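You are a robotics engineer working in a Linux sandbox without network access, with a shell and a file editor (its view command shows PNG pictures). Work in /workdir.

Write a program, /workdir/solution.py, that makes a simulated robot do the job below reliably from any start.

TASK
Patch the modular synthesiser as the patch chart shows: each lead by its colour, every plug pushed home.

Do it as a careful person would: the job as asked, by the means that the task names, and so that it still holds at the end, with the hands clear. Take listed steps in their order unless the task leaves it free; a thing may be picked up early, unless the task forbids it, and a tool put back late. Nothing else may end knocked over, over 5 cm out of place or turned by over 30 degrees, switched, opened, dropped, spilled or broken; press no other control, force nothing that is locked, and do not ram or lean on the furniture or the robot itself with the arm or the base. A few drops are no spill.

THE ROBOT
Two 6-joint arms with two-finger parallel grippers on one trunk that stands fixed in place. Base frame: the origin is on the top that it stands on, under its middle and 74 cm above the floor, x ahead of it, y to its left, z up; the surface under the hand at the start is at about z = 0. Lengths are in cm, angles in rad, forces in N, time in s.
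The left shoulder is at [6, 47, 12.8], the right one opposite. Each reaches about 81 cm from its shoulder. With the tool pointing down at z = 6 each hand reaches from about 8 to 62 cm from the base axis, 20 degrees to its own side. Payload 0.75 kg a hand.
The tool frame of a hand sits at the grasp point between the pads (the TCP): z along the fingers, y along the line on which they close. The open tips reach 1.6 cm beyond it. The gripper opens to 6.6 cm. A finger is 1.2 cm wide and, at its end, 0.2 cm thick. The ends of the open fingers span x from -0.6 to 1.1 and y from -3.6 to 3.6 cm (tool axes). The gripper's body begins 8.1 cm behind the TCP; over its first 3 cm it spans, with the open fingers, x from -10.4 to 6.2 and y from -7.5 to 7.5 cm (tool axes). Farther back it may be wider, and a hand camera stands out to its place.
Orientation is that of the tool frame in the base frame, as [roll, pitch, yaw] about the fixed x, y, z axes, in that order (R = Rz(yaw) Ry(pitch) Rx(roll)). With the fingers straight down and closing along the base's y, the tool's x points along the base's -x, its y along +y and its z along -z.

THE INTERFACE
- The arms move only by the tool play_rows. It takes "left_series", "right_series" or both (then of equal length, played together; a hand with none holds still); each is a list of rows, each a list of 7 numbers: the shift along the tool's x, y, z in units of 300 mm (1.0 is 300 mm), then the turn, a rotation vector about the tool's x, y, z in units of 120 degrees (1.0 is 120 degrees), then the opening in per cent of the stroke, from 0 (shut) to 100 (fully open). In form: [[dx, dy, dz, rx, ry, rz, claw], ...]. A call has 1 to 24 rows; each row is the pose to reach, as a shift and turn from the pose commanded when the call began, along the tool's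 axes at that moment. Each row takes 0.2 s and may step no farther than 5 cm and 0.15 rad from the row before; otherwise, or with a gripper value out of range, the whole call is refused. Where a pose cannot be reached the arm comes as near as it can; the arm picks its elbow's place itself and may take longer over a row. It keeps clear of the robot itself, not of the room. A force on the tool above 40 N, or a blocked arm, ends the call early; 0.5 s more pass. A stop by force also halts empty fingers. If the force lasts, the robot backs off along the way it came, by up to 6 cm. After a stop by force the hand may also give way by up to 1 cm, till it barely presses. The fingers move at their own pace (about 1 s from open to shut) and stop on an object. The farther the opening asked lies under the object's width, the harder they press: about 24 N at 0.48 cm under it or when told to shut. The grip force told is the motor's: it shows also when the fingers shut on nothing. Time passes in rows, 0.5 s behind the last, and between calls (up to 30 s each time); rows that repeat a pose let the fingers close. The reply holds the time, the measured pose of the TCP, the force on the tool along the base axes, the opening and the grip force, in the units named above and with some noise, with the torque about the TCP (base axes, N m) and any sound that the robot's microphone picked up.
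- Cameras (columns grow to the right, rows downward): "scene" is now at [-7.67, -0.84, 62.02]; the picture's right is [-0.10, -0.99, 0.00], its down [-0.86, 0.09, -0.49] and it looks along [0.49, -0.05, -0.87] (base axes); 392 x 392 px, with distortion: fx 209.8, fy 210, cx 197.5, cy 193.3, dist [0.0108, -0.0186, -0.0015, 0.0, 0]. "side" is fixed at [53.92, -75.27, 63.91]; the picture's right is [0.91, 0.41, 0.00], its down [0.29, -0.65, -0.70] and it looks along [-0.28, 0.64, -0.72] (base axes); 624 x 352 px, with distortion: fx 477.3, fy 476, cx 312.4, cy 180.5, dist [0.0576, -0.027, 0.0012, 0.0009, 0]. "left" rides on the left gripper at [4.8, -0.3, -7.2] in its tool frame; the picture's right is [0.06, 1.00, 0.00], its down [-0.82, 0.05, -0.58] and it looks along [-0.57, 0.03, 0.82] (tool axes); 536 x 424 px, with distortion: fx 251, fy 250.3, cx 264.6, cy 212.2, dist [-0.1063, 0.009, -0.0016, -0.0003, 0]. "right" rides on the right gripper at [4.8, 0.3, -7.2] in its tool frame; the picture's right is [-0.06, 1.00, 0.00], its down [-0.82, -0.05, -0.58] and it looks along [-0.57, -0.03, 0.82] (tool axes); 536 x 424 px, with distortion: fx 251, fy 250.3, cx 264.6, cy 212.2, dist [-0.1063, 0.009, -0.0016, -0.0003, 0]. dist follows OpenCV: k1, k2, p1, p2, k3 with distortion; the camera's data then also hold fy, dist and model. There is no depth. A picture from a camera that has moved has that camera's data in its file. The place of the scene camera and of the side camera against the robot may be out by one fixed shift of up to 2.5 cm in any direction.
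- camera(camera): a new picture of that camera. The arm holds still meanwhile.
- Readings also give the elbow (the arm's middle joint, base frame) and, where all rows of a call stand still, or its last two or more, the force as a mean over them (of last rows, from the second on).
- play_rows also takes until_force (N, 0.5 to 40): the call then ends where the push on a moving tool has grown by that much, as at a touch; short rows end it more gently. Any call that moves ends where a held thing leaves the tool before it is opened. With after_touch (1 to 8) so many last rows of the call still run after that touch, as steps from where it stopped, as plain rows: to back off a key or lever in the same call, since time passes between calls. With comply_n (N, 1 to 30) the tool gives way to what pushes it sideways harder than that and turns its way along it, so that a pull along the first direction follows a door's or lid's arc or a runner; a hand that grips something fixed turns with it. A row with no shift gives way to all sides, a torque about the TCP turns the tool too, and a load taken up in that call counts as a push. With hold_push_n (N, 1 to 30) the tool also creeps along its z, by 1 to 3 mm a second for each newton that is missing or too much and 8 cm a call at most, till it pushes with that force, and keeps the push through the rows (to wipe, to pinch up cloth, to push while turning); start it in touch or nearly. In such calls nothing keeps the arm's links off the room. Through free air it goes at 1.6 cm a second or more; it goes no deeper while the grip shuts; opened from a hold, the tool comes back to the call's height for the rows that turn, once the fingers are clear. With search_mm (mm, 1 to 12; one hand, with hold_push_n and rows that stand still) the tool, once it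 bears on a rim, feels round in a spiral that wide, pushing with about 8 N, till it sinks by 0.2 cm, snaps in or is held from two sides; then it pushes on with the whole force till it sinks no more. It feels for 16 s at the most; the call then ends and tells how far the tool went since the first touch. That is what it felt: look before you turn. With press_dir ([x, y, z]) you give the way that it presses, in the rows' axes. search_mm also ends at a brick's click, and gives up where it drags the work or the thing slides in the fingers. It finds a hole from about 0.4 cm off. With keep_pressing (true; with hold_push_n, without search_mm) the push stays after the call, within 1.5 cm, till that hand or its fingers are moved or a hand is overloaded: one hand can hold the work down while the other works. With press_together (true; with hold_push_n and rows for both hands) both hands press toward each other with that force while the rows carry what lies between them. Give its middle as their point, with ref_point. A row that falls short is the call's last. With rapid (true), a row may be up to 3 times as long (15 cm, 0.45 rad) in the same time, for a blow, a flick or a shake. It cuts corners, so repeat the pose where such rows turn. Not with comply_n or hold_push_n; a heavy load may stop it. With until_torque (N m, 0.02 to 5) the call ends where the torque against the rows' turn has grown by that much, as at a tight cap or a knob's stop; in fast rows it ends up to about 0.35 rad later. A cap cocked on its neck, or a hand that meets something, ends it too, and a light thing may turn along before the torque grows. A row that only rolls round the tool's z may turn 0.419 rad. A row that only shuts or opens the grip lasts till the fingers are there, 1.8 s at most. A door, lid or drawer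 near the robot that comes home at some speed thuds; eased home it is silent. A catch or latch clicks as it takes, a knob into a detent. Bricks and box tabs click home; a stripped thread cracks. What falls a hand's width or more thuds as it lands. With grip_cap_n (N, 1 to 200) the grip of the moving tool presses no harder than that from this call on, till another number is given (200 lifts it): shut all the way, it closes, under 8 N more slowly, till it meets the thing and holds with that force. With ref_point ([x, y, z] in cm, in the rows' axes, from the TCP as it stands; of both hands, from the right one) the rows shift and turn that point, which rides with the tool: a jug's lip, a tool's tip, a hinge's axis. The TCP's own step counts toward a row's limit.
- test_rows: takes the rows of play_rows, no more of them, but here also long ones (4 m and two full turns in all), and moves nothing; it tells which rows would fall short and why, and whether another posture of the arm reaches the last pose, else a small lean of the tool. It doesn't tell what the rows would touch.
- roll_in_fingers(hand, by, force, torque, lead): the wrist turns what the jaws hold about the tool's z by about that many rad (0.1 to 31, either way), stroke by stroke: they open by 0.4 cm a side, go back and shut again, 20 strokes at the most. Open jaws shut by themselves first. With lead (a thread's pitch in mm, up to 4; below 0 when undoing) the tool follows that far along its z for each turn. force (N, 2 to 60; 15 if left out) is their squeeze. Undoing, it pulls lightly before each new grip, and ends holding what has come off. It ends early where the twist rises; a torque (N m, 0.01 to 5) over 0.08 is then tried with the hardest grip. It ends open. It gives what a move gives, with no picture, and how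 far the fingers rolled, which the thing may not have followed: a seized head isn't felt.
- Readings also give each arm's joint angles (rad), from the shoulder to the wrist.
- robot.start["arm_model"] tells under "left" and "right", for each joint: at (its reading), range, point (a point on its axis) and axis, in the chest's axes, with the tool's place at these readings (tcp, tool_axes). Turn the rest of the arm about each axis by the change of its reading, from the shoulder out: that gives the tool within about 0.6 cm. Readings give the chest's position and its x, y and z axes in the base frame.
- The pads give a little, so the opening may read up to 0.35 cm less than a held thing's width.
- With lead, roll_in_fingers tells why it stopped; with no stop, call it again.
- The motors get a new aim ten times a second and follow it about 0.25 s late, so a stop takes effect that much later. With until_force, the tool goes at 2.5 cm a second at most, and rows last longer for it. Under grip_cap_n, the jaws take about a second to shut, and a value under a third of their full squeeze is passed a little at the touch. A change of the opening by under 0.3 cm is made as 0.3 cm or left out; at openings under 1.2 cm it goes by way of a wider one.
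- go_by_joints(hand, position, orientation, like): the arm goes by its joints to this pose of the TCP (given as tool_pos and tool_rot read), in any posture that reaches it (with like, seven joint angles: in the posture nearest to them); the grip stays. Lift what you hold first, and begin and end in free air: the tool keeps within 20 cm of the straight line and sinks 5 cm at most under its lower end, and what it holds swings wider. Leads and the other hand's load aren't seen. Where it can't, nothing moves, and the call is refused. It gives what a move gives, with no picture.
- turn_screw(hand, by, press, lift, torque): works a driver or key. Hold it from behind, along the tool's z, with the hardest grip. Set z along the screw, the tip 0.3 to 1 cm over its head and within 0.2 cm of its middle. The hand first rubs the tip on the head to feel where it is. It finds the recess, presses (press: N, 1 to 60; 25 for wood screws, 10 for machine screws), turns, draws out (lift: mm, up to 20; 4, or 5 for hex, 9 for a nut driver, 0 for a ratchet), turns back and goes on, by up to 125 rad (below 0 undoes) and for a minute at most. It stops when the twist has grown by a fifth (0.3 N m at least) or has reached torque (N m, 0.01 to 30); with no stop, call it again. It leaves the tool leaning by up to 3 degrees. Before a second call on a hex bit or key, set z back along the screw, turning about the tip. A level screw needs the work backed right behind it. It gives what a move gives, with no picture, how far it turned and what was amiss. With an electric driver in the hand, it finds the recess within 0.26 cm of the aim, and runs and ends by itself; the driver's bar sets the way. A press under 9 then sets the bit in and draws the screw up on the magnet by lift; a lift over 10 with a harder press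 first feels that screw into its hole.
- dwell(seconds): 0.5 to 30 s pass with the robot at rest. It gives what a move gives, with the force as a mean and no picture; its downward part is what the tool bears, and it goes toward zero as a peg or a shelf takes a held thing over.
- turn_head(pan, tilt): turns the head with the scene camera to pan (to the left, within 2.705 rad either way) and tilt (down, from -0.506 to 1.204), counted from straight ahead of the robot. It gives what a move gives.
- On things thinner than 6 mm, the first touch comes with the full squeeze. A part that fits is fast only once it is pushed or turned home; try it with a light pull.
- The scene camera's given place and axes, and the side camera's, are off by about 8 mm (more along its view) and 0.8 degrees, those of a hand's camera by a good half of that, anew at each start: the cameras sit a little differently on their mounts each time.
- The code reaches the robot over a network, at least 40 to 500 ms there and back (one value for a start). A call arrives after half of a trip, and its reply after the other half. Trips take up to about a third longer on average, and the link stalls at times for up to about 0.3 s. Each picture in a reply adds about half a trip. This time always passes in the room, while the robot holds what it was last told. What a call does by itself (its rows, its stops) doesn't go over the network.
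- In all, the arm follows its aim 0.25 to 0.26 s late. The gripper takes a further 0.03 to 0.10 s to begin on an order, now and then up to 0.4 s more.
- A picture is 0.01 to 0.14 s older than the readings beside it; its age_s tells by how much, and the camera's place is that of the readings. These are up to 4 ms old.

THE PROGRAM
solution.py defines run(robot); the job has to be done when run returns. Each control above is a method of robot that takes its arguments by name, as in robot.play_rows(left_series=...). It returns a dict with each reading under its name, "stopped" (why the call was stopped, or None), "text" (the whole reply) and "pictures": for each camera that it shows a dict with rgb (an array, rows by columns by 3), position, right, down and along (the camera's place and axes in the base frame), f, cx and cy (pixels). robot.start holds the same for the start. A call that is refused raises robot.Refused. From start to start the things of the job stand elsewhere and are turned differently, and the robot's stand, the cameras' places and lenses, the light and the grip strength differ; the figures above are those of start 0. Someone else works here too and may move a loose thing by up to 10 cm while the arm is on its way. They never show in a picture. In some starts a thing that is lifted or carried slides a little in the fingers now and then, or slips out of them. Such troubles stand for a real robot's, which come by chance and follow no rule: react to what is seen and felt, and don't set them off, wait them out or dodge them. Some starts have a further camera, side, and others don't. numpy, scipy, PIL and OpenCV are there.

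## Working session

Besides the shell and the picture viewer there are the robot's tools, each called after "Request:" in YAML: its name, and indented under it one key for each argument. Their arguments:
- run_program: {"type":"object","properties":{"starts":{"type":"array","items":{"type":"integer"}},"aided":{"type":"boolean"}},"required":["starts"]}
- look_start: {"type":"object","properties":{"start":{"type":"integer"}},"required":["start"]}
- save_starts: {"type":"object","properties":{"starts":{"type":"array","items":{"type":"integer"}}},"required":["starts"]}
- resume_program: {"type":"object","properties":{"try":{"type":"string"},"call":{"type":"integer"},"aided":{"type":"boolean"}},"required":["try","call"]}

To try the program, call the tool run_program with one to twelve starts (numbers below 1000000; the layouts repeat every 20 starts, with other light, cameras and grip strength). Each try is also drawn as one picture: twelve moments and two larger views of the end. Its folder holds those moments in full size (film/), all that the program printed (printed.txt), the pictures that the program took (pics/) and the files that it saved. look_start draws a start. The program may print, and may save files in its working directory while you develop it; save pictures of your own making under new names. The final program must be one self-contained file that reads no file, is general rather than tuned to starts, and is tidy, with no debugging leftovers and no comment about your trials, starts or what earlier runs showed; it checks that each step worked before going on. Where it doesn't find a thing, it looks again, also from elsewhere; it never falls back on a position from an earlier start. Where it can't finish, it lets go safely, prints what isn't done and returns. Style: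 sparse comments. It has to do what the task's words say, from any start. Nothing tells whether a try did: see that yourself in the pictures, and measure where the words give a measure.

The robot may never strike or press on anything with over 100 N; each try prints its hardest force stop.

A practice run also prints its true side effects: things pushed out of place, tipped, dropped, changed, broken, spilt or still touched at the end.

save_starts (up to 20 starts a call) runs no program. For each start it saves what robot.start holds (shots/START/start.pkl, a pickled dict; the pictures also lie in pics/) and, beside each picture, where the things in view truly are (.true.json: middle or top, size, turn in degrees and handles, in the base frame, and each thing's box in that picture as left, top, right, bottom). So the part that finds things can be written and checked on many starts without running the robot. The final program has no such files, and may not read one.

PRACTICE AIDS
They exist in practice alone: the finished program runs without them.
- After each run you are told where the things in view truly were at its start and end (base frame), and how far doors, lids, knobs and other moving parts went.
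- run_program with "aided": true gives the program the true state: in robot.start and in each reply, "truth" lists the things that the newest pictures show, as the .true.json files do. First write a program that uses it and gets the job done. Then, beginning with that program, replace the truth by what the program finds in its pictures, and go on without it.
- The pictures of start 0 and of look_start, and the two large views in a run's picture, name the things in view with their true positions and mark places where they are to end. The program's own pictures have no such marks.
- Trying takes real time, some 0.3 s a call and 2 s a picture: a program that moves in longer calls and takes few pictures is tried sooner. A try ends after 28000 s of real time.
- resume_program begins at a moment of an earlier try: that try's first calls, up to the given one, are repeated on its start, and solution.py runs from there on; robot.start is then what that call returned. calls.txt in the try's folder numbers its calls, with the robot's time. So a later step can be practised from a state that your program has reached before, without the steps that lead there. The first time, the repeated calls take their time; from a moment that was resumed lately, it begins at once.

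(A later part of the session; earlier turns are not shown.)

```bash
cd /workdir && wc -l s*.py && cat s5_job.py
```

```text
    82 s0_math.py
   245 s1_vision.py
   104 s2_plug.py
   239 s3_arm.py
   102 s4_room.py
   767 s5_job.py
    15 show.py
    26 sl.py
  1662 solution.py
  3242 total


# ---------------------------------------------------------------- the job

LEAN = 50
UPRIGHT_AXIS = np.array([np.sin(np.radians(LEAN)), 0, np.cos(np.radians(LEAN))])
PADS = np.array([0.45, 0, 0.9])
GRIP_FROM_FACE = 1.75
HANDOVER = np.array([19.0, 0.0, 21.5])
OVER_CABLES = 22
ROUNDS, PATIENCE = 3, 9


def cheapest(options, possible=lambda choice: True):
    return next((choice for _, choice in sorted(options, key=lambda option: option[0]) if possible(choice)), None)


def between_pads(plug):
    """A plug's pose in the tool frame once the fingers have shut on it."""
    axis = unit(plug.R[:, 2] * [1, 0, 1])
    return plug_at(plug @ [0, 0, -GRIP_FROM_FACE] * [1, 0, 1] + axis * (GRIP_FROM_FACE - BODY / 2), axis)


def grip_angle(arm):
    return np.degrees(np.arctan2(arm.plug.R[0, 2], arm.plug.R[2, 2]))


def backed(tool, back, up=0.0):
    return tool.moved(up * UP - back * tool.R[:, 2])


class Job:
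    def __init__(self, robot):
        self.rig, self.room = Rig(robot), Room()
        self.patch = self.scene = None
        self.pinched, self.sights = [], []

    # ------------------------------------------------------------ getting to know the place

    def calibrate(self, arm, pic):
        """Finds the hand camera's true place from the open fingers in its picture."""
        eye, _, share = finger_outline(STROKE).fit(pic, arm.mount, 0.55, 0.008)
        note('fingers', arm.side, share, eye.p - arm.mount.p)  #dev
        if share > arm.eye_quality:
            arm.eye, arm.eye_quality = eye, share
        pic.pose = pic.tool @ arm.eye
        return pic

    def survey(self):
        self.scene = self.rig.survey()
        self.scene.pose = self.scene.pose.moved(self.room.scene_shift)
        seen = self.room.locate_synth(self.scene)
        self.room.locate_chart(self.scene)
        return seen

    def prepare(self):
        rig, room = self.rig, self.room
        pics = [self.calibrate(arm, rig.look(arm)) for arm in rig.arms]
        self.park()
        for pan, tilt in ((0, 0.95), (0.25, 0.85), (-0.25, 0.85), (0, 1.05)):
            seen = self.survey()
            if seen and room.chart:
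                room.align_scene(seen, pics)
                self.survey()
                return self.study_chart()
            rig.robot.turn_head(pan=pan, tilt=tilt)
        raise Setback('the synthesiser or its chart is not found')

    def study_chart(self):
        rig, room = self.rig, self.room
        middle = room.chart @ [0, 18, 0]
        for x, aside in ((30, 0), (26, 8), (33, -8), (22, -4), (35, 5)):
            for arm in sorted(rig.arms, key=lambda arm: -arm.sign * (middle[1] + aside)):
                place = np.array([x, middle[1] + aside, 29])
                tool = Pose(place, tool_axes(heading_of(middle - place), 55))
                if arm.reaches(tool):
                    self.travel({arm: tool, rig.other(arm): self.parked(rig.other(arm))})
                    pic = self.calibrate(arm, rig.look(arm))
                    eye, _, share = CHART.fit(pic, room.chart.inv() @ pic.pose, 2, 0.06, 35)
                    self.patch = share > 0.5 and read_chart(pic, eye)
                    note('chart read', share, self.patch)  #dev
                    if self.patch:
                        return
                    break
        raise Setback('the chart cannot be read')

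    # ------------------------------------------------------------ moving about

    def travel(self, goals, speed=4.5):
        """Takes the hands to their goals by way of a height that clears what stands on the table."""
        paths = {}
        for arm, goal in goals.items():
            if (np.array(arm.tool.gap(goal)) < [1.5, 0.08]).all() and arm.opening <= arm.width + 0.5:
                continue
            ends = [[backed(end, 4), backed(end, 4, OVER_CABLES - backed(end, 4).p[2])] if backed(end, 4).p[2] < OVER_CABLES else []
                    for end in (arm.tool, goal)]
            stops = ends[0] + ends[1][::-1] if np.linalg.norm((goal.p - arm.tool.p)[:2]) > 8 else []
            paths[arm] = arm.path(*filter(arm.reaches, stops), goal)
        if paths:
            self.rig.follow_apart(paths, speed)

    def parked(self, arm):
        return Pose([37, 38 * arm.sign, 26], tool_axes(0, 0))

    def park(self):
        self.travel({arm: self.parked(arm) for arm in self.rig.arms})

    def aside(self, arm, place):
        """Where the hand waits while the other one works at the place."""
        if place[1] * arm.sign > -14:
            return self.parked(arm)
        return Pose([21, 17 * arm.sign, 27], tool_axes(-50 * arm.sign, 5))

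    def viewpoint(self, arm, target):
        """A pose from which the hand camera sees the target between the open fingers."""
        options = []
        outward = heading_of(target - arm.chain.points[1])
        for heading in (0, outward / 2, outward):
            for lean in (0, 15, -15, 30, -30):
                R = tool_axes(heading, lean)
                sight = unit(R @ (PADS - arm.eye.p))
                tool = Pose(target - sight * max(16, (15 - target[2]) / -sight[2]), R)
                options.append((self.room.crowding(tool) + (lean / 15) ** 2 + (heading / 60) ** 2, tool))
        return cheapest(options, arm.reaches)

    # ------------------------------------------------------------ picking a lead up

    def grounded(self, plug, pic):
        """The plug shifted along the line of sight onto what it lies on, unless it is plainly higher."""
        sight = middle_of(plug) - pic.pose.p
        height = middle_of(plug)[2] - RADIUS - self.room.floor_at(middle_of(plug))
        return plug.moved(sight * height / -sight[2]) if -2.5 < height < -0.1 * sight[2] else plug

    def lying_plugs(self, pic, colour, height):
        found = []
        radius = 0.3 * pic.data['f'] * -pic.pose.R[2, 2] / (pic.pose.p[2] - height)
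        for middle, end in thick_spots(pic, colour, radius)[:5]:
            middle = self.room.resting_point(pic, middle)
            along = pic.on_level(end, pic.pose, middle[2]) - middle
            fits = [fit_plug(colour, [(pic, pic.pose)], plug_at(middle, way * along), 0.8, 0.12) for way in (1, -1)]
            plug, (share,) = max(fits, key=lambda fit: fit[1])
            mark_plug(pic, pic.pose, plug)  #dev
            note('lying', middle_of(plug), plug.R[:, 2], [fit[1] for fit in fits])  #dev
            if share > 0.6:
                found.append((self.grounded(plug, pic), share))
        return found

    def pinch(self, plug, way, lean):
        """The tool pose that takes a lying plug, the fingertips just pressing on what it lies on."""
        R = tool_axes(heading_of(-way * plug.R[:, 2]), lean)
        depth = RADIUS + 0.2 - 0.54 * abs(np.sin(np.radians(lean)))
        return Pose(middle_of(plug) + R[:, 2] * depth / -R[2, 2] - R @ [0.46, 0, 1.6], R)

    def best_pinch(self, arm, pic, plugs):
        options = []
        landing = np.array([(x, y, 0.3) for x in (-0.7, 0, 0.7) for y in (-1.7, -1.35, -1, 1, 1.35, 1.7)])
        for plug, share in plugs:
            beside = Pose(middle_of(plug), tool_axes(heading_of(plug.R[:, 2]), 0)) @ landing
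            clutter = (sample(pic.vivid, pic.project(beside, pic.pose), 0) > 0.5).mean()
            tried = sum(np.linalg.norm(middle_of(plug) - place) < 2 for place in self.pinched)
            for way in (1, -1):
                for lean in (0, 10, -10, 20, -20, 30, -30):
                    tool = self.pinch(plug, way, lean)
                    if self.room.gaps(tool)[:4].min() > 0 and hand_distance(tool, self.room.standing((1, 3))) > 0.8:
                        cost = 12 * clutter + 6 * tried - 10 * share + (lean / 18) ** 2 + 8 * (way < 0)
                        options.append((self.room.crowding(tool) + cost, (plug, way, lean)))
        return cheapest(options, lambda pinch: all(arm.reaches(self.pinch(*pinch).moved(up * UP)) for up in (0, 7)))

    def places(self, colour):
        """Where to look for the lead: where the scene camera shows its colour, then all over the table."""
        self.park()
        self.survey()
        yield from lead_places(self.scene, colour, self.room.chart)
        for x, y in ((14, 0), (16, 22), (36, 28), (48, 18), (32, 8), (32, -8), (46, -4), (44, -28), (30, -30), (16, -22)):
            yield np.array([x, y, RADIUS])

    def fetch(self, colour):
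        rig = self.rig
        for arm in rig.arms:
            arm.opening = STROKE
        for place in self.places(colour):
            arm = rig.left if place[1] > 0 else rig.right
            for retry in range(3):
                tool = self.viewpoint(arm, place)
                if tool is None:
                    break
                self.travel({arm: tool, rig.other(arm): self.aside(rig.other(arm), place)})
                pic = rig.look(arm)
                plugs = self.lying_plugs(pic, colour, RADIUS + self.room.floor_at(place))
                pinch = self.best_pinch(arm, pic, plugs)
                if pinch:
                    return self.pick(arm, colour, *pinch)
                seen = [middle_of(plug) for plug, _ in plugs] + lead_places(pic, colour, self.room.chart)
                if not seen:
                    break
                place = seen[0]
                if retry or plugs:
                    arm = rig.other(arm)
        raise DeadEnd(f'the {colour} lead is not found where it can be taken')

    def pick(self, arm, colour, plug, way, lean):
        rig = self.rig
        note('pinch', arm.side, way, lean)  #dev
        self.pinched.append(middle_of(plug))
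        arm.opening = 2.8
        self.travel({arm: self.pinch(plug, way, lean).moved(6 * UP)})
        for height, options in ((2.2, {}), (0, {'until_force': 15, 'free': False})):
            pic = rig.look(arm)
            plug, (share,) = fit_plug(colour, [(pic, pic.pose)], plug, 0.8, 0.08)
            mark_plug(pic, pic.pose, plug)  #dev
            note('closer', middle_of(plug), plug.R[:, 2], share)  #dev
            if share < 0.55:
                raise Setback('the plug is not where it was')
            plug = self.grounded(plug, pic)
            rig.go(arm, self.pinch(plug, way, lean).moved(height * UP), speed=1.5, **options)
        rig.grip(arm, 0)
        note('pinched', arm.width, arm.force, arm.tool.p - self.pinch(plug, way, lean).p)  #dev
        arm.plug, arm.upright = arm.tool.inv() @ plug, False
        if not 0.5 < arm.width < 1.1:
            rig.grip(arm, 2.8)
        rig.go(arm, arm.tool.moved(6 * UP), speed=2, free=False)
        if not arm.holds:
            raise Setback('the plug was missed')

    def lift(self, arm):
        """Raises the lead as straight up as the arm can, and carries it high over the synthesiser."""
        self.travel({self.rig.other(arm): self.aside(self.rig.other(arm), arm.tool.p)})
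        shoulder = arm.chain.points[1] * [1, 1, 0]
        outward = arm.tool.p * [1, 1, 0] - shoulder
        reach = np.clip(np.linalg.norm(outward), 39, 47)
        bearings = np.linspace(heading_of(outward), heading_of(HANDOVER - shoulder), 4)[:3]
        self.rig.go(arm, *[Pose(shoulder + reach * toward(bearing) + 43.5 * UP, tool_axes(bearing, 35)) for bearing in bearings], speed=4)

    def put_down(self):
        """Lays what the hands hold on the table in front of the synthesiser."""
        rig = self.rig
        if all(arm.holds for arm in rig.arms):
            self.swap(rig.left)
        for arm in rig.arms:
            if arm.holds and arm.tool.p[2] > OVER_CABLES:
                self.travel({arm: self.high_pose(arm), rig.other(arm): self.parked(rig.other(arm))})
                rig.go(arm, *[Pose([14, y * arm.sign, z], tool_axes(-80 * arm.sign, 15)) for y, z in ((4, 20), (13, 4))], speed=2)
            if arm.holds:
                self.let_go(arm)

    # ------------------------------------------------------------ from hand to hand

    def high_pose(self, arm):
        """The tool pose from which the lead's other plug hangs at the hand-over place."""
        angle, heading = grip_angle(arm), -100 * arm.sign
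        above, lean = (np.interp(abs(angle), [LEAN, 90], span) for span in ([16.5, 20.5], [17, 32]))
        place = HANDOVER + above * UP - 5.7 * (angle > 0) * toward(heading)
        return arm.first_reached([Pose(place, tool_axes(heading, lean + more)) for more in (0, 5, 10, 15, 20)])

    def facing(self, arm, heading, lean, roll=0.33):
        """Tool axes for taking a hanging plug; rolled, so that the hand's bracket passes the cable."""
        return turn(roll * arm.sign * toward(-heading * arm.sign)) @ tool_axes(-heading * arm.sign, lean)

    def low_pose(self, R, plug, back=0.0):
        return Pose(plug @ [0, 0, -GRIP_FROM_FACE] - R @ PADS - back * unit(np.cross(R[:, 1], UP)), R)

    def hanging_plug(self, pic, colour, expected, nod):
        """The plug that hangs near the expected pose; nod is how far it may tip along the line of sight."""
        found = []
        distance = np.linalg.norm(middle_of(expected) - pic.pose.p)
        for size in (0.36, 0.24):
            for spot in thick_spots(pic, colour, size * pic.data['f'] / distance)[:4]:
                sight, end = (pic.ray(px, pic.pose) for px in spot)
                middle, across = pic.pose.p + distance * sight, unit(np.cross(sight, end))
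                axis = unit(expected.R[:, 2] - across * (across @ expected.R[:, 2]))
                if np.linalg.norm(middle - middle_of(expected)) < 9:
                    guess = Pose(middle + axis * BODY / 2, np.c_[across, np.cross(axis, across), axis])
                    plug, (share,) = fit_plug(colour, [(pic, pic.pose)], guess, [0.4, 2, 1], [0.1, nod])
                    mark_plug(pic, pic.pose, plug)  #dev
                    note('hanging', size, middle_of(plug), plug.R[:, 2], share, true_plugs(colour))  #dev
                    if share > 0.5 and abs(plug.R[:, 2] @ sight) < 0.85:
                        found.append((0.04 * np.linalg.norm(plug.p - expected.p) - share, plug))
            if found:
                return cheapest(found)

    def settled_plug(self, arm, colour, expected):
        """The hanging plug, if it is seen, once it has stopped swinging; and the picture of it."""
        plug = None
        for look in range(7):
            before, pic = plug, self.rig.look(arm)
            plug = self.hanging_plug(pic, colour, expected, 0.15)
            if look and (plug is before or plug and before and plug.gap(before)[0] < 0.3):
                break
            self.rig.wait(3 if look else 0.5)
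        return plug, pic

    def spot_hanging(self, arm, colour):
        """The hanging plug's pose from two points of view, since one alone leaves its slant open."""
        rig, holder = self.rig, self.rig.other(arm)
        plug, planes = plug_at(HANDOVER, -UP), []
        for heading, lean, back, up in ((72, 26, 8.5, 3), (45, 55, 5, 0), (58, 40, 6, 3), (80, 20, 9, -1)):
< truncated lines 308-474 >
...y plug that was put in, and strikes off those that are not home."""
        rig, room = self.rig, self.room
        views, heights = [], dict.fromkeys(room.plugs)
        for arm in rig.arms:
            arm.opening = STROKE
        for arm, across, height in ((rig.left, -7, 11), (rig.right, 3, 11), (rig.left, -2, 14), (rig.right, 8, 14)):
            tool = self.overlook(arm, across, height)
            doubtful = [jack for jack, proud in heights.items() if proud is None or proud > 0.2]
            if tool and doubtful:
                self.travel({arm: tool, rig.other(arm): self.parked(rig.other(arm))})
                views.append(self.view(arm))
                heights.update({jack: self.proud_by(views, room.plugs[jack], jack) for jack in doubtful})
        for jack, proud in heights.items() if sum(map(bool, views)) > 1 else ():
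            if proud is None or proud > 0.3:
                room.home.discard(jack)
            if proud is None:
                del room.plugs[jack]

    # ------------------------------------------------------------ plugging in

    def at_jack(self, arm, jack):
        """The tool pose that holds a plug seated in the jack, clear of the plugs around it."""
        options = []
        for swing in (0, 10, -10, 20, -20, 30, -30):
            R = tool_axes(self.room.ahead() / 2 - 20 * arm.sign + swing, LEAN)
            tool = Pose(self.room.synth @ jack_point(jack) - R @ (PADS + GRIP_FROM_FACE * UPRIGHT_AXIS), R)
            tight = max(2 - hand_distance(tool, self.room.standing((1, 2, 3, 4), jack)), 0)
            options.append(((swing / 20) ** 2 + 5 * tight ** 2, tool))
        tool = cheapest(options, lambda tool: arm.reaches(tool) and arm.reaches(tool.moved(6 * UP)))
        if tool is None:
            raise Setback('the jack is out of reach')
        return tool

    def obstruction(self, colour, jack, target, sight):
        """What speaks against this line of sight: things in it, above all of the same colour, and that it was tried."""
        def nearest(points, beyond):
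            points = points[(points - target) @ sight < beyond] - target
            return np.linalg.norm(np.cross(points, sight), axis=1).min(initial=9)

        alike = nearest(self.room.standing(range(1, 11), jack, [colour]), 9)
        tried = sum(jack == old_jack and degrees_between(sight, old) < 15 for old_jack, old in self.sights)
        return (12 * (nearest(self.room.standing((1, 2, 3), jack), 0) < 1.2) + 10 * max(2.2 - alike, 0)
                + 3 * (nearest(self.room.standing(range(4, 9), jack), 0) < 0.9) + 6 * tried)

    def watch_pose(self, arm, colour, jack, worker):
        """A pose from which the hand camera sees, from the side, the plug that the other hand brings to the jack."""
        target = self.room.synth @ (jack_point(jack) + 2 * UP)
        along, cables = heading_of(worker.R[:, 2]), self.room.cables()
        options = []
        for heading in along - arm.sign * np.arange(20, 111, 15):
            for lean in (15, 25, 35, 45, 55):
                R = tool_axes(heading, lean)
                for sight in unit(np.array([[-0.35, -0.5, 1], [0.35, -0.5, 1]])) @ (R @ arm.eye.R).T:
                    across = abs(np.sin(np.radians(heading_of(sight) - along)))
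                    obstruction = self.obstruction(colour, jack, target, sight)
                    for distance in (14, 17, 20, 23):
                        tool = Pose(target - distance * sight - R @ arm.eye.p, R)
                        if tool.p[2] > 13 and (np.linalg.norm(tool.p - worker.p) < 14 or not arm.holds):
                            tight = max(3 - min(hand_distance(tool.moved(-down * UP), cables) for down in (0, 2.5 * arm.holds)), 0)
                            blur = distance / (across + 0.01) / np.sqrt(np.linalg.norm(sight[:2]))
                            options.append((blur + 2 * tight ** 2 + obstruction, tool))

        def possible(tool):
            apart = min(hands_apart(tool, pose) for pose in (worker, backed(worker, 0, 5), backed(worker, 5)))
            return apart > 2.5 and self.room.gaps(tool).min() > 2.5 and arm.reaches(tool)

        tool = cheapest(options, possible)
        if tool is None:
            raise Setback('there is no place to watch from')
        self.sights.append((jack, target - tool @ arm.eye.p))
        note('watch', self.room.synth.inv() @ tool.p - jack_point(jack), heading_of(tool.R[:, 2]), degrees_between(tool.R[:, 2], -UP))  #dev
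        return tool

    def approach(self, arm, colour, jack):
        """Brings the hand to where it sees the jack, and the other one to where it can watch."""
        rig, other = self.rig, self.rig.other(arm)
        home = self.at_jack(arm, jack)
        goals = {arm: backed(home, 3.5, 2), other: self.watch_pose(other, colour, jack, home)}
        if max(hand.tool.p[2] for hand in rig.arms) > 32 and other.holds:
            self.come_abreast()
        rig.move({hand: hand.first_reached([backed(goal, 4, 3), backed(goal, 0, 4), goal]) for hand, goal in goals.items()})
        rig.move(goals)
        checkpoint(self, f'over {jack}')  #dev
        return home

    def corrected(self, arm, plug, tip, righting=1.0):
        """The tool pose that stands the plug upright with its tip at this point of the panel."""
        Q = turn(righting * arm.panel.R @ turn_of(turn_onto(plug.R[:, 2], -UP)))
        tool, point = arm.panel_from, arm.plug @ [0, 0, PIN]
        return Pose(tool @ point + self.room.synth.R @ (tip - plug @ [0, 0, PIN]) - Q @ tool.R @ point, Q @ tool.R)

    def hover(self, arm, colour, plug, hole):
        """Stands the plug upright just over the hole, and returns its pose there."""
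        for slack in (1, 1, 1.3, 1.8):
            if not 28 < grip_angle(arm) < 70 or (arm.plug.p - PADS) @ arm.plug.R[:, 2] < 0.95:
                arm.upright = False
                raise Setback('the plug sits badly in the fingers')
            self.rig.lower_onto(arm, self.corrected(arm, plug, hole + 0.55 * UP))
            plug = self.measure(arm, colour)
            miss = plug @ [0, 0, PIN] - hole
            note('HOVER', miss, degrees_between(plug.R[:, 2], -UP), 'angle', grip_angle(arm))  #dev
            if np.linalg.norm(miss[:2]) < 0.22 * slack and degrees_between(plug.R[:, 2], -UP) < 4 * slack:
                return plug
        raise Setback('the plug does not line up with its jack')

    def push_home(self, arm, mouth):
        """Keeps the hand on the jack's axis, and pushes and stirs until the plug snaps in or will go no farther."""
        rig = self.rig
        snaps, rest = rig.snaps, arm.force[2]
        depth, gain, load, stirred = mouth.p[2] - arm.tool.p[2], 1.0, 0.0, False
        for _ in range(26):
            stirred = not stirred and gain < 0.1 and load > (4 if depth < 0.45 else 9)
            if depth < -0.15:
                onward = arm.shifting(-UP * (0.28 if np.linalg.norm((arm.tool.p - mouth.p)[:2]) < 0.13 else 0.1))
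            else:
                onward = arm.shifting(-UP * (0.28 if depth < 0.2 else 0.4)) if gain > 0.12 else arm.pressing(3.5)
            try:
                if stirred:
                    rig.stir(arm, 0.4)
                else:
                    rig.nudge(arm, arm.joints(mouth.moved(-depth * UP)) - arm.q + onward)
            except Setback:
                break
            depth, gain, load = mouth.p[2] - arm.tool.p[2], mouth.p[2] - arm.tool.p[2] - depth, arm.force[2] - rest
            note('stir' if stirred else 'push', arm.tool.p - mouth.p, arm.force, arm.width)  #dev
            if rig.snaps > snaps or not arm.holds or depth > 2.1 or load > (11 if depth < 0.45 else 25):
                break
        rig.relax(arm)
        return rig.snaps > snaps

    def let_go(self, arm):
        self.rig.grip(arm, 2.4)
        clear = arm.first_reached([backed(arm.tool, back, up) for back, up in ((5, 0), (3, 2), (1, 3), (0, 0))])
        self.rig.go(arm, clear, speed=3, free=False)

    def release(self, arm, colour, jack, snapped):
        """Lets go of a plug that is in the jack, and sees whether it is home."""
        room = self.room
        room.plugs[jack] = colour
        if snapped:
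            room.home.add(jack)
        self.let_go(arm)
        views = [self.view(arm)]
        proud = self.proud_by(views, colour, jack)
        if proud is None or proud > 0.15:
            proud = self.proud_by(views + [self.view(self.rig.other(arm))], colour, jack)
        if proud is None and not snapped:
            del room.plugs[jack]
            raise Setback('the plug is not in its jack')
        if proud is not None and proud > (0.3 if snapped else 0.15):
            room.home.discard(jack)
            raise Setback('the plug is not home')
        room.home.add(jack)

    def missed_by(self, arm, colour, hole):
        """Where the held plug's tip is from the hole, if it is seen to be outside."""
        try:
            miss = self.measure(arm, colour) @ [0, 0, PIN] - hole
        except Setback:
            return None
        note('NO SNAP', miss)  #dev
        return miss if miss[2] > -0.5 or np.linalg.norm(miss[:2]) > 0.35 else None

    def insert(self, arm, colour, jack):
        aim = hole = jack_point(jack)
        self.approach(arm, colour, jack)
        for _ in range(4):
            plug = self.hover(arm, colour, self.measure(arm, colour), aim)
            snapped = self.push_home(arm, self.corrected(arm, plug, aim, 0.3))
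            miss = None if snapped or not arm.holds else self.missed_by(arm, colour, hole)
            if miss is None:
                return self.release(arm, colour, jack, snapped)
            aim = hole + np.clip(aim - hole - 0.5 * miss, -0.15, 0.15) * [1, 1, 0]
            self.rig.go(arm, backed(arm.tool, 0, 2), speed=1, free=False)
        arm.upright = False
        raise Setback('the plug does not go in')

    def regrip(self, colour, jack):
        """Shuts a free hand on the plug that stands in the jack."""
        rig = self.rig
        arm = min(rig.arms, key=lambda arm: (arm.holds, arm.sign * (jack[0] - 2)))
        arm.opening = 2.6
        home = self.room.synth.inv() @ self.approach(arm, colour, jack)
        for back in (2, 0):
            proud = self.proud_by([self.view(arm), self.view(rig.other(arm))], colour, jack)
            if proud is None:
                del self.room.plugs[jack]
                self.room.home.discard(jack)
                raise Setback('the plug is not in its jack')
            rig.go(arm, backed(arm.panel @ home, back, proud), speed=1.5)
        rig.grip(arm, 0)
        arm.plug, arm.upright = plug_at(PADS + (GRIP_FROM_FACE - BODY / 2) * UPRIGHT_AXIS, UPRIGHT_AXIS), True
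        note('regripped', arm.width)  #dev
        if arm.width < 0.6:
            self.let_go(arm)
            raise Setback('the standing plug was missed')
        return arm, proud

    def press(self, colour, jack):
        arm, proud = self.regrip(colour, jack)
        snapped = False
        try:
            snapped = self.push_home(arm, arm.tool.moved((PIN - proud) * UP))
        finally:
            self.release(arm, colour, jack, snapped)

    def unplug(self, colour, jack):
        rig = self.rig
        arm, _ = self.regrip(colour, jack)
        start = arm.tool
        del self.room.plugs[jack]
        self.room.home.discard(jack)
        for _ in range(16):
            rig.nudge(arm, arm.pressing(-4))
            height = arm.tool.p[2] - start.p[2]
            note('pull', arm.tool.p - start.p, arm.force, arm.width)  #dev
            if height > 1.6 or not arm.holds or arm.force[2] < -32:
                break
        rig.relax(arm)
        if height <= 1.6 or not arm.holds:
            return self.release(arm, colour, jack, False)
        rig.go(arm, backed(arm.tool, 0, 2), backed(arm.tool, 4, 4), speed=1.5)

    # ------------------------------------------------------------ the whole job

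    def done(self, colour):
        return self.room.home.issuperset(self.patch[colour])

    def step(self, colour):
        """Does the next thing that the lead needs."""
        rig, room = self.rig, self.room
        jacks = sorted(self.patch[colour])
        filled = [jack for jack in jacks if jack in room.plugs]
        proud = [jack for jack in filled if jack not in room.home]
        holders = [arm for arm in rig.arms if arm.holds]
        if proud:
            self.press(colour, proud[0])
        elif filled and holders and holders[0].upright:
            self.insert(holders[0], colour, jacks[jacks[0] in filled])
        elif filled:
            self.unplug(colour, filled[0])
        elif not holders:
            self.fetch(colour)
        elif len(holders) == 1:
            self.take(rig.other(holders[0]), colour)
        elif not all(arm.upright for arm in holders):
            self.swap(min(holders, key=lambda arm: arm.upright))
        else:
            arm, jack = min(zip(rig.arms, jacks), key=lambda pair: pair[1][1])
            self.insert(arm, colour, jack)

    def attempt(self, action, *args):
        """Runs the action, and returns the setback that ended it, if any."""
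        try:
            action(*args)
        except (Setback, np.linalg.LinAlgError) as setback:
            print(f'Setback: {setback}.')
            note('SETBACK', setback)  #dev
            count_setback()  #dev
            return setback

    def back_off(self):
        for arm in self.rig.arms:
            if not arm.holds and arm.tool.p[2] < 12:
                self.let_go(arm)

    def start_over(self):
        """Empties the hands, clears the view and finds the synthesiser anew."""
        self.attempt(self.back_off)
        if self.attempt(self.put_down):
            for arm in self.rig.arms:
                self.attempt(self.let_go, arm)
        self.attempt(self.park)
        self.survey()
        for arm in self.rig.arms:
            arm.panel = None

    def connect(self, colour):
        self.pinched, setbacks = [], 0
        while not self.done(colour) and setbacks < PATIENCE:
            setback = self.attempt(self.step, colour)
            if setback:
                setbacks = PATIENCE if isinstance(setback, DeadEnd) else setbacks + 1
                self.attempt(self.back_off if setbacks % 3 else self.start_over)
            checkpoint(self, colour)  #dev

    def work(self):
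        for _ in range(ROUNDS):
            for colour in self.patch:
                self.connect(colour)
            self.attempt(self.inspect)
            checkpoint(self, 'inspected')  #dev
            if all(map(self.done, self.patch)):
                break
        self.attempt(self.park)
        left = [colour for colour in self.patch if not self.done(colour)]
        print(f"Not done: {', '.join(left)}." if left else 'All leads are patched.')


def run(robot):
    job = Job(robot)
    if job.attempt(job.prepare):
        print('Not done: no lead is patched.')
    else:
        job.work()
```

```bash
cd /workdir && sed -n 300,480p s5_job.py
```

```text
            self.travel({holder: self.high_pose(holder), arm: tool}, speed=3.5)
            if not holder.holds:
                return None
            seen, pic = self.settled_plug(arm, colour, plug)
            if seen:
                plug = seen
                planes.append(unit(np.cross(plug.p - pic.pose.p, plug.R[:, 2])))
            if len(planes) == 2:
                axis = np.linalg.lstsq(np.r_[planes, 0.04 * np.eye(3)], np.r_[0, 0, 0.04 * plug.R[:, 2]], rcond=None)[0]
                return self.hanging_plug(pic, colour, plug_at(middle_of(plug), axis), 0.015)

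    def taking_axes(self, arm, plug):
        holder, axis = self.rig.other(arm), plug.R[:, 2]
        options = []
        for heading in (55, 70, 85, 100, 40):
            for lean in range(35, 81, 3):
                for roll in (0.33, 0.48, 0.18, -0.33, -0.48):
                    R = self.facing(arm, heading, lean, roll)
                    x, y, z = axis @ R
                    cost = ((np.degrees(np.arctan2(x, z)) - LEAN) / 6) ** 2 + (y / 0.4) ** 4 + ((heading - 55) / 30) ** 2
                    if cost < 14:
                        options.append((cost + (max(LEAN - lean, 0) / 5) ** 2 + (abs(roll) < 0.2) * 3 + (roll < 0) * 2, R))

        def possible(R):
            tools = [self.low_pose(R, plug, back) for back in (0, 3)]
            return all(hands_apart(tool, holder.tool) > 2 and self.room.gaps(tool).min() > 2 and arm.reaches(tool) for tool in tools)

        return cheapest(options, possible)

    def close_in(self, arm, colour, plug, R, short):
        """Brings the open pads round the hanging plug; returns its pose and the tool's axes."""
        rig, holder = self.rig, self.rig.other(arm)
        for look in range(3):
            goal = self.low_pose(R, plug, short)
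            note('take', *arm.tool.gap(goal), hands_apart(goal, holder.tool))  #dev
            if hands_apart(goal, holder.tool) < 1 or not holder.holds:
                raise Setback('the hanging plug has got away')
            rig.go(arm, goal, speed=2)
            seen = self.hanging_plug(rig.look(arm), colour, plug, 0.015)
            if not seen and short > 2:
                raise Setback('the hanging plug has got away')
            plug = seen or plug
            if short > 2 or arm.tool.gap(self.low_pose(R, plug, short))[0] < 0.35:
                break
            # A plug that gives way is being pushed along by its cable: lean the hand back from it.
            leaning = turn(-0.11 * R[:, 1]) @ R
            if not look and (self.low_pose(R, plug, short).p - goal.p) @ R[:, 2] > 0.45 and arm.reaches(self.low_pose(leaning, plug, short)):
                note('leaning back')  #dev
                R = leaning
        return plug, R

    def take(self, arm, colour):
        """Takes the plug that hangs from the other hand."""
        rig, holder = self.rig, self.rig.other(arm)
        arm.opening = STROKE
        if holder.tool.p[2] < 33:
            self.lift(holder)
        plug = self.spot_hanging(arm, colour)
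        R = plug and self.taking_axes(arm, plug)
        if R is None:
            raise Setback('no plug hangs where it can be taken')
        note('axes', heading_of(R[:, 2]), degrees_between(R[:, 2], -UP), plug.R[:, 2] @ R)  #dev
        plug, R = self.close_in(arm, colour, plug, R, 3)
        arm.opening = 3.2
        for short in (0.25, 0.7):
            plug, R = self.close_in(arm, colour, plug, R, short)
            rig.grip(arm, 0)
            arm.plug, arm.upright = between_pads(arm.tool.inv() @ plug), True
            note('taken', arm.width, arm.plug.p, grip_angle(arm))  #dev
            if arm.width > 0.7:
                return
            behind_pads = arm.width > 0.42
            rig.grip(arm, 3.2)
            if not behind_pads:
                break
        raise Setback('the hanging plug was missed')

    def abreast(self, arm, height):
        return Pose([HANDOVER[0], 7.5 * arm.sign, np.clip(height, 25, 36)], tool_axes(-55 * arm.sign, 33))

    def come_abreast(self):
        """The hands that hold a lead draw apart, and then come level."""
        self.rig.move({arm: self.abreast(arm, arm.tool.p[2]) for arm in self.rig.arms})
        self.rig.move({arm: self.abreast(arm, 28) for arm in self.rig.arms})

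    def swap(self, arm):
        """The hand comes below the other one and lets its plug hang."""
        rig, holder = self.rig, self.rig.other(arm)
        goals = {arm: Pose(HANDOVER + [0, 2 * arm.sign, 2.5], tool_axes(-55 * arm.sign, 55)), holder: self.high_pose(holder)}
        rig.move({hand: self.abreast(hand, hand.tool.p[2]) for hand in rig.arms})
        rig.move({hand: self.abreast(hand, goal.p[2]) for hand, goal in goals.items()})
        rig.move(goals)
        if holder.holds:
            rig.grip(arm, STROKE)

    # ------------------------------------------------------------ seeing the panel

    def register(self, arm, pic):
        """The camera's pose in the panel's frame; None if the panel is not made out."""
        synth = self.room.synth
        guesses = [(synth.moved(ahead * synth.R[:, 1]), 1.2, 0.05) for ahead in (0, -2, 2)]
        if arm.panel is not None:
            shift, angle = arm.panel_from.gap(pic.tool)
            guesses.insert(0, (arm.panel, min(0.15 + 0.05 * shift + angle, 1.0), min(0.012 + 0.05 * angle + 0.001 * shift, 0.04)))
        fits = []
        for panel, shift, swing in guesses:
            eye, met, share = PANEL.fit(pic, panel.inv() @ pic.pose, shift, swing)
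            note('panel', arm.side, met, share, (pic.pose @ eye.inv()).p)  #dev
            if met > 70 and share > 0.42:
                fits.append((-met, eye))
                if share > 0.55:
                    break
        eye = cheapest(fits)
        if eye is not None:
            mark(pic, pic.project(PANEL.P, eye))  #dev
            arm.panel, arm.panel_from = pic.pose @ eye.inv(), pic.tool
        return eye

    def view(self, arm):
        """A picture of the panel with the camera's pose in its frame, or None."""
        pic = self.rig.look(arm)
        eye = self.register(arm, pic)
        return eye and (pic, eye)

    def measure(self, arm, colour):
        """The held plug's pose in the panel's frame, from both hand cameras."""
        own = self.view(arm)
        if not own:
            raise Setback('the panel is not made out')
        views = [view for view in (own, self.view(self.rig.other(arm))) if view]
        tool = own[1] @ arm.eye.inv()
        for shift, swing in ((0.25, 0.1), (0.7, 0.2)):
            plug, shares = fit_plug(colour, views, tool @ arm.plug, shift, swing, floor=0.1)
            for pic, eye in views: mark_plug(pic, eye, plug)  #dev
            held = tool.inv() @ plug
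            note('plug', shares, 'in hand', held.p, held.R[:, 2], 'face', plug.p, 'axis', plug.R[:2, 2], true_plugs(colour))  #dev
            if shares[0] > (0.25 if shares[-1] > 0.45 else 0.4):
                arm.plug = held
                return plug
        arm.upright = False
        raise Setback('the held plug is not made out')

    def proud_by(self, views, colour, jack):
        """How far the plug in the jack stands proud of the panel; None if no such plug is seen there."""
        views = [view for view in views if view]
        if not views:
            return None
        believed = plug_at(jack_point(jack) + UP * (BODY / 2 + 0.5 * (jack not in self.room.home)), -UP)
        plug, shares = fit_plug(colour, views, believed, [0.05, 0.05, 0.35], 0.03, floor=0.1)
        for view in views: mark_plug(*view, plug)  #dev
        note('proud', colour, jack, plug.p[2], np.array(shares))  #dev
        return plug.p[2] if max(shares) > 0.3 else None

    def overlook(self, arm, across, height):
        """A pose in front of the synthesiser from which the hand camera sees the jacks."""
        options = []
        for swing in (0, 15, 30, 45):
            heading = self.room.ahead() - swing * arm.sign
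            place = self.room.synth @ [across, -2, height] - 10.5 * toward(heading)
            options.append((swing, Pose(place, tool_axes(heading, 42))))
        return cheapest(options, lambda tool: arm.reaches(tool) and self.room.gaps(tool).min() > 3)

    def inspect(self):
        """Looks at every plug that was put in, and strikes off those that are not home."""
        rig, room = self.rig, self.room
        views, heights = [], dict.fromkeys(room.plugs)
        for arm in rig.arms:
            arm.opening = STROKE
        for arm, across, height in ((rig.left, -7, 11), (rig.right, 3, 11), (rig.left, -2, 14), (rig.right, 8, 14)):
            tool = self.overlook(arm, across, height)
            doubtful = [jack for jack, proud in heights.items() if proud is None or proud > 0.2]
            if tool and doubtful:
                self.travel({arm: tool, rig.other(arm): self.parked(rig.other(arm))})
                views.append(self.view(arm))
                heights.update({jack: self.proud_by(views, room.plugs[jack], jack) for jack in doubtful})
        for jack, proud in heights.items() if sum(map(bool, views)) > 1 else ():
            if proud is None or proud > 0.3:
                room.home.discard(jack)
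            if proud is None:
                del room.plugs[jack]
```

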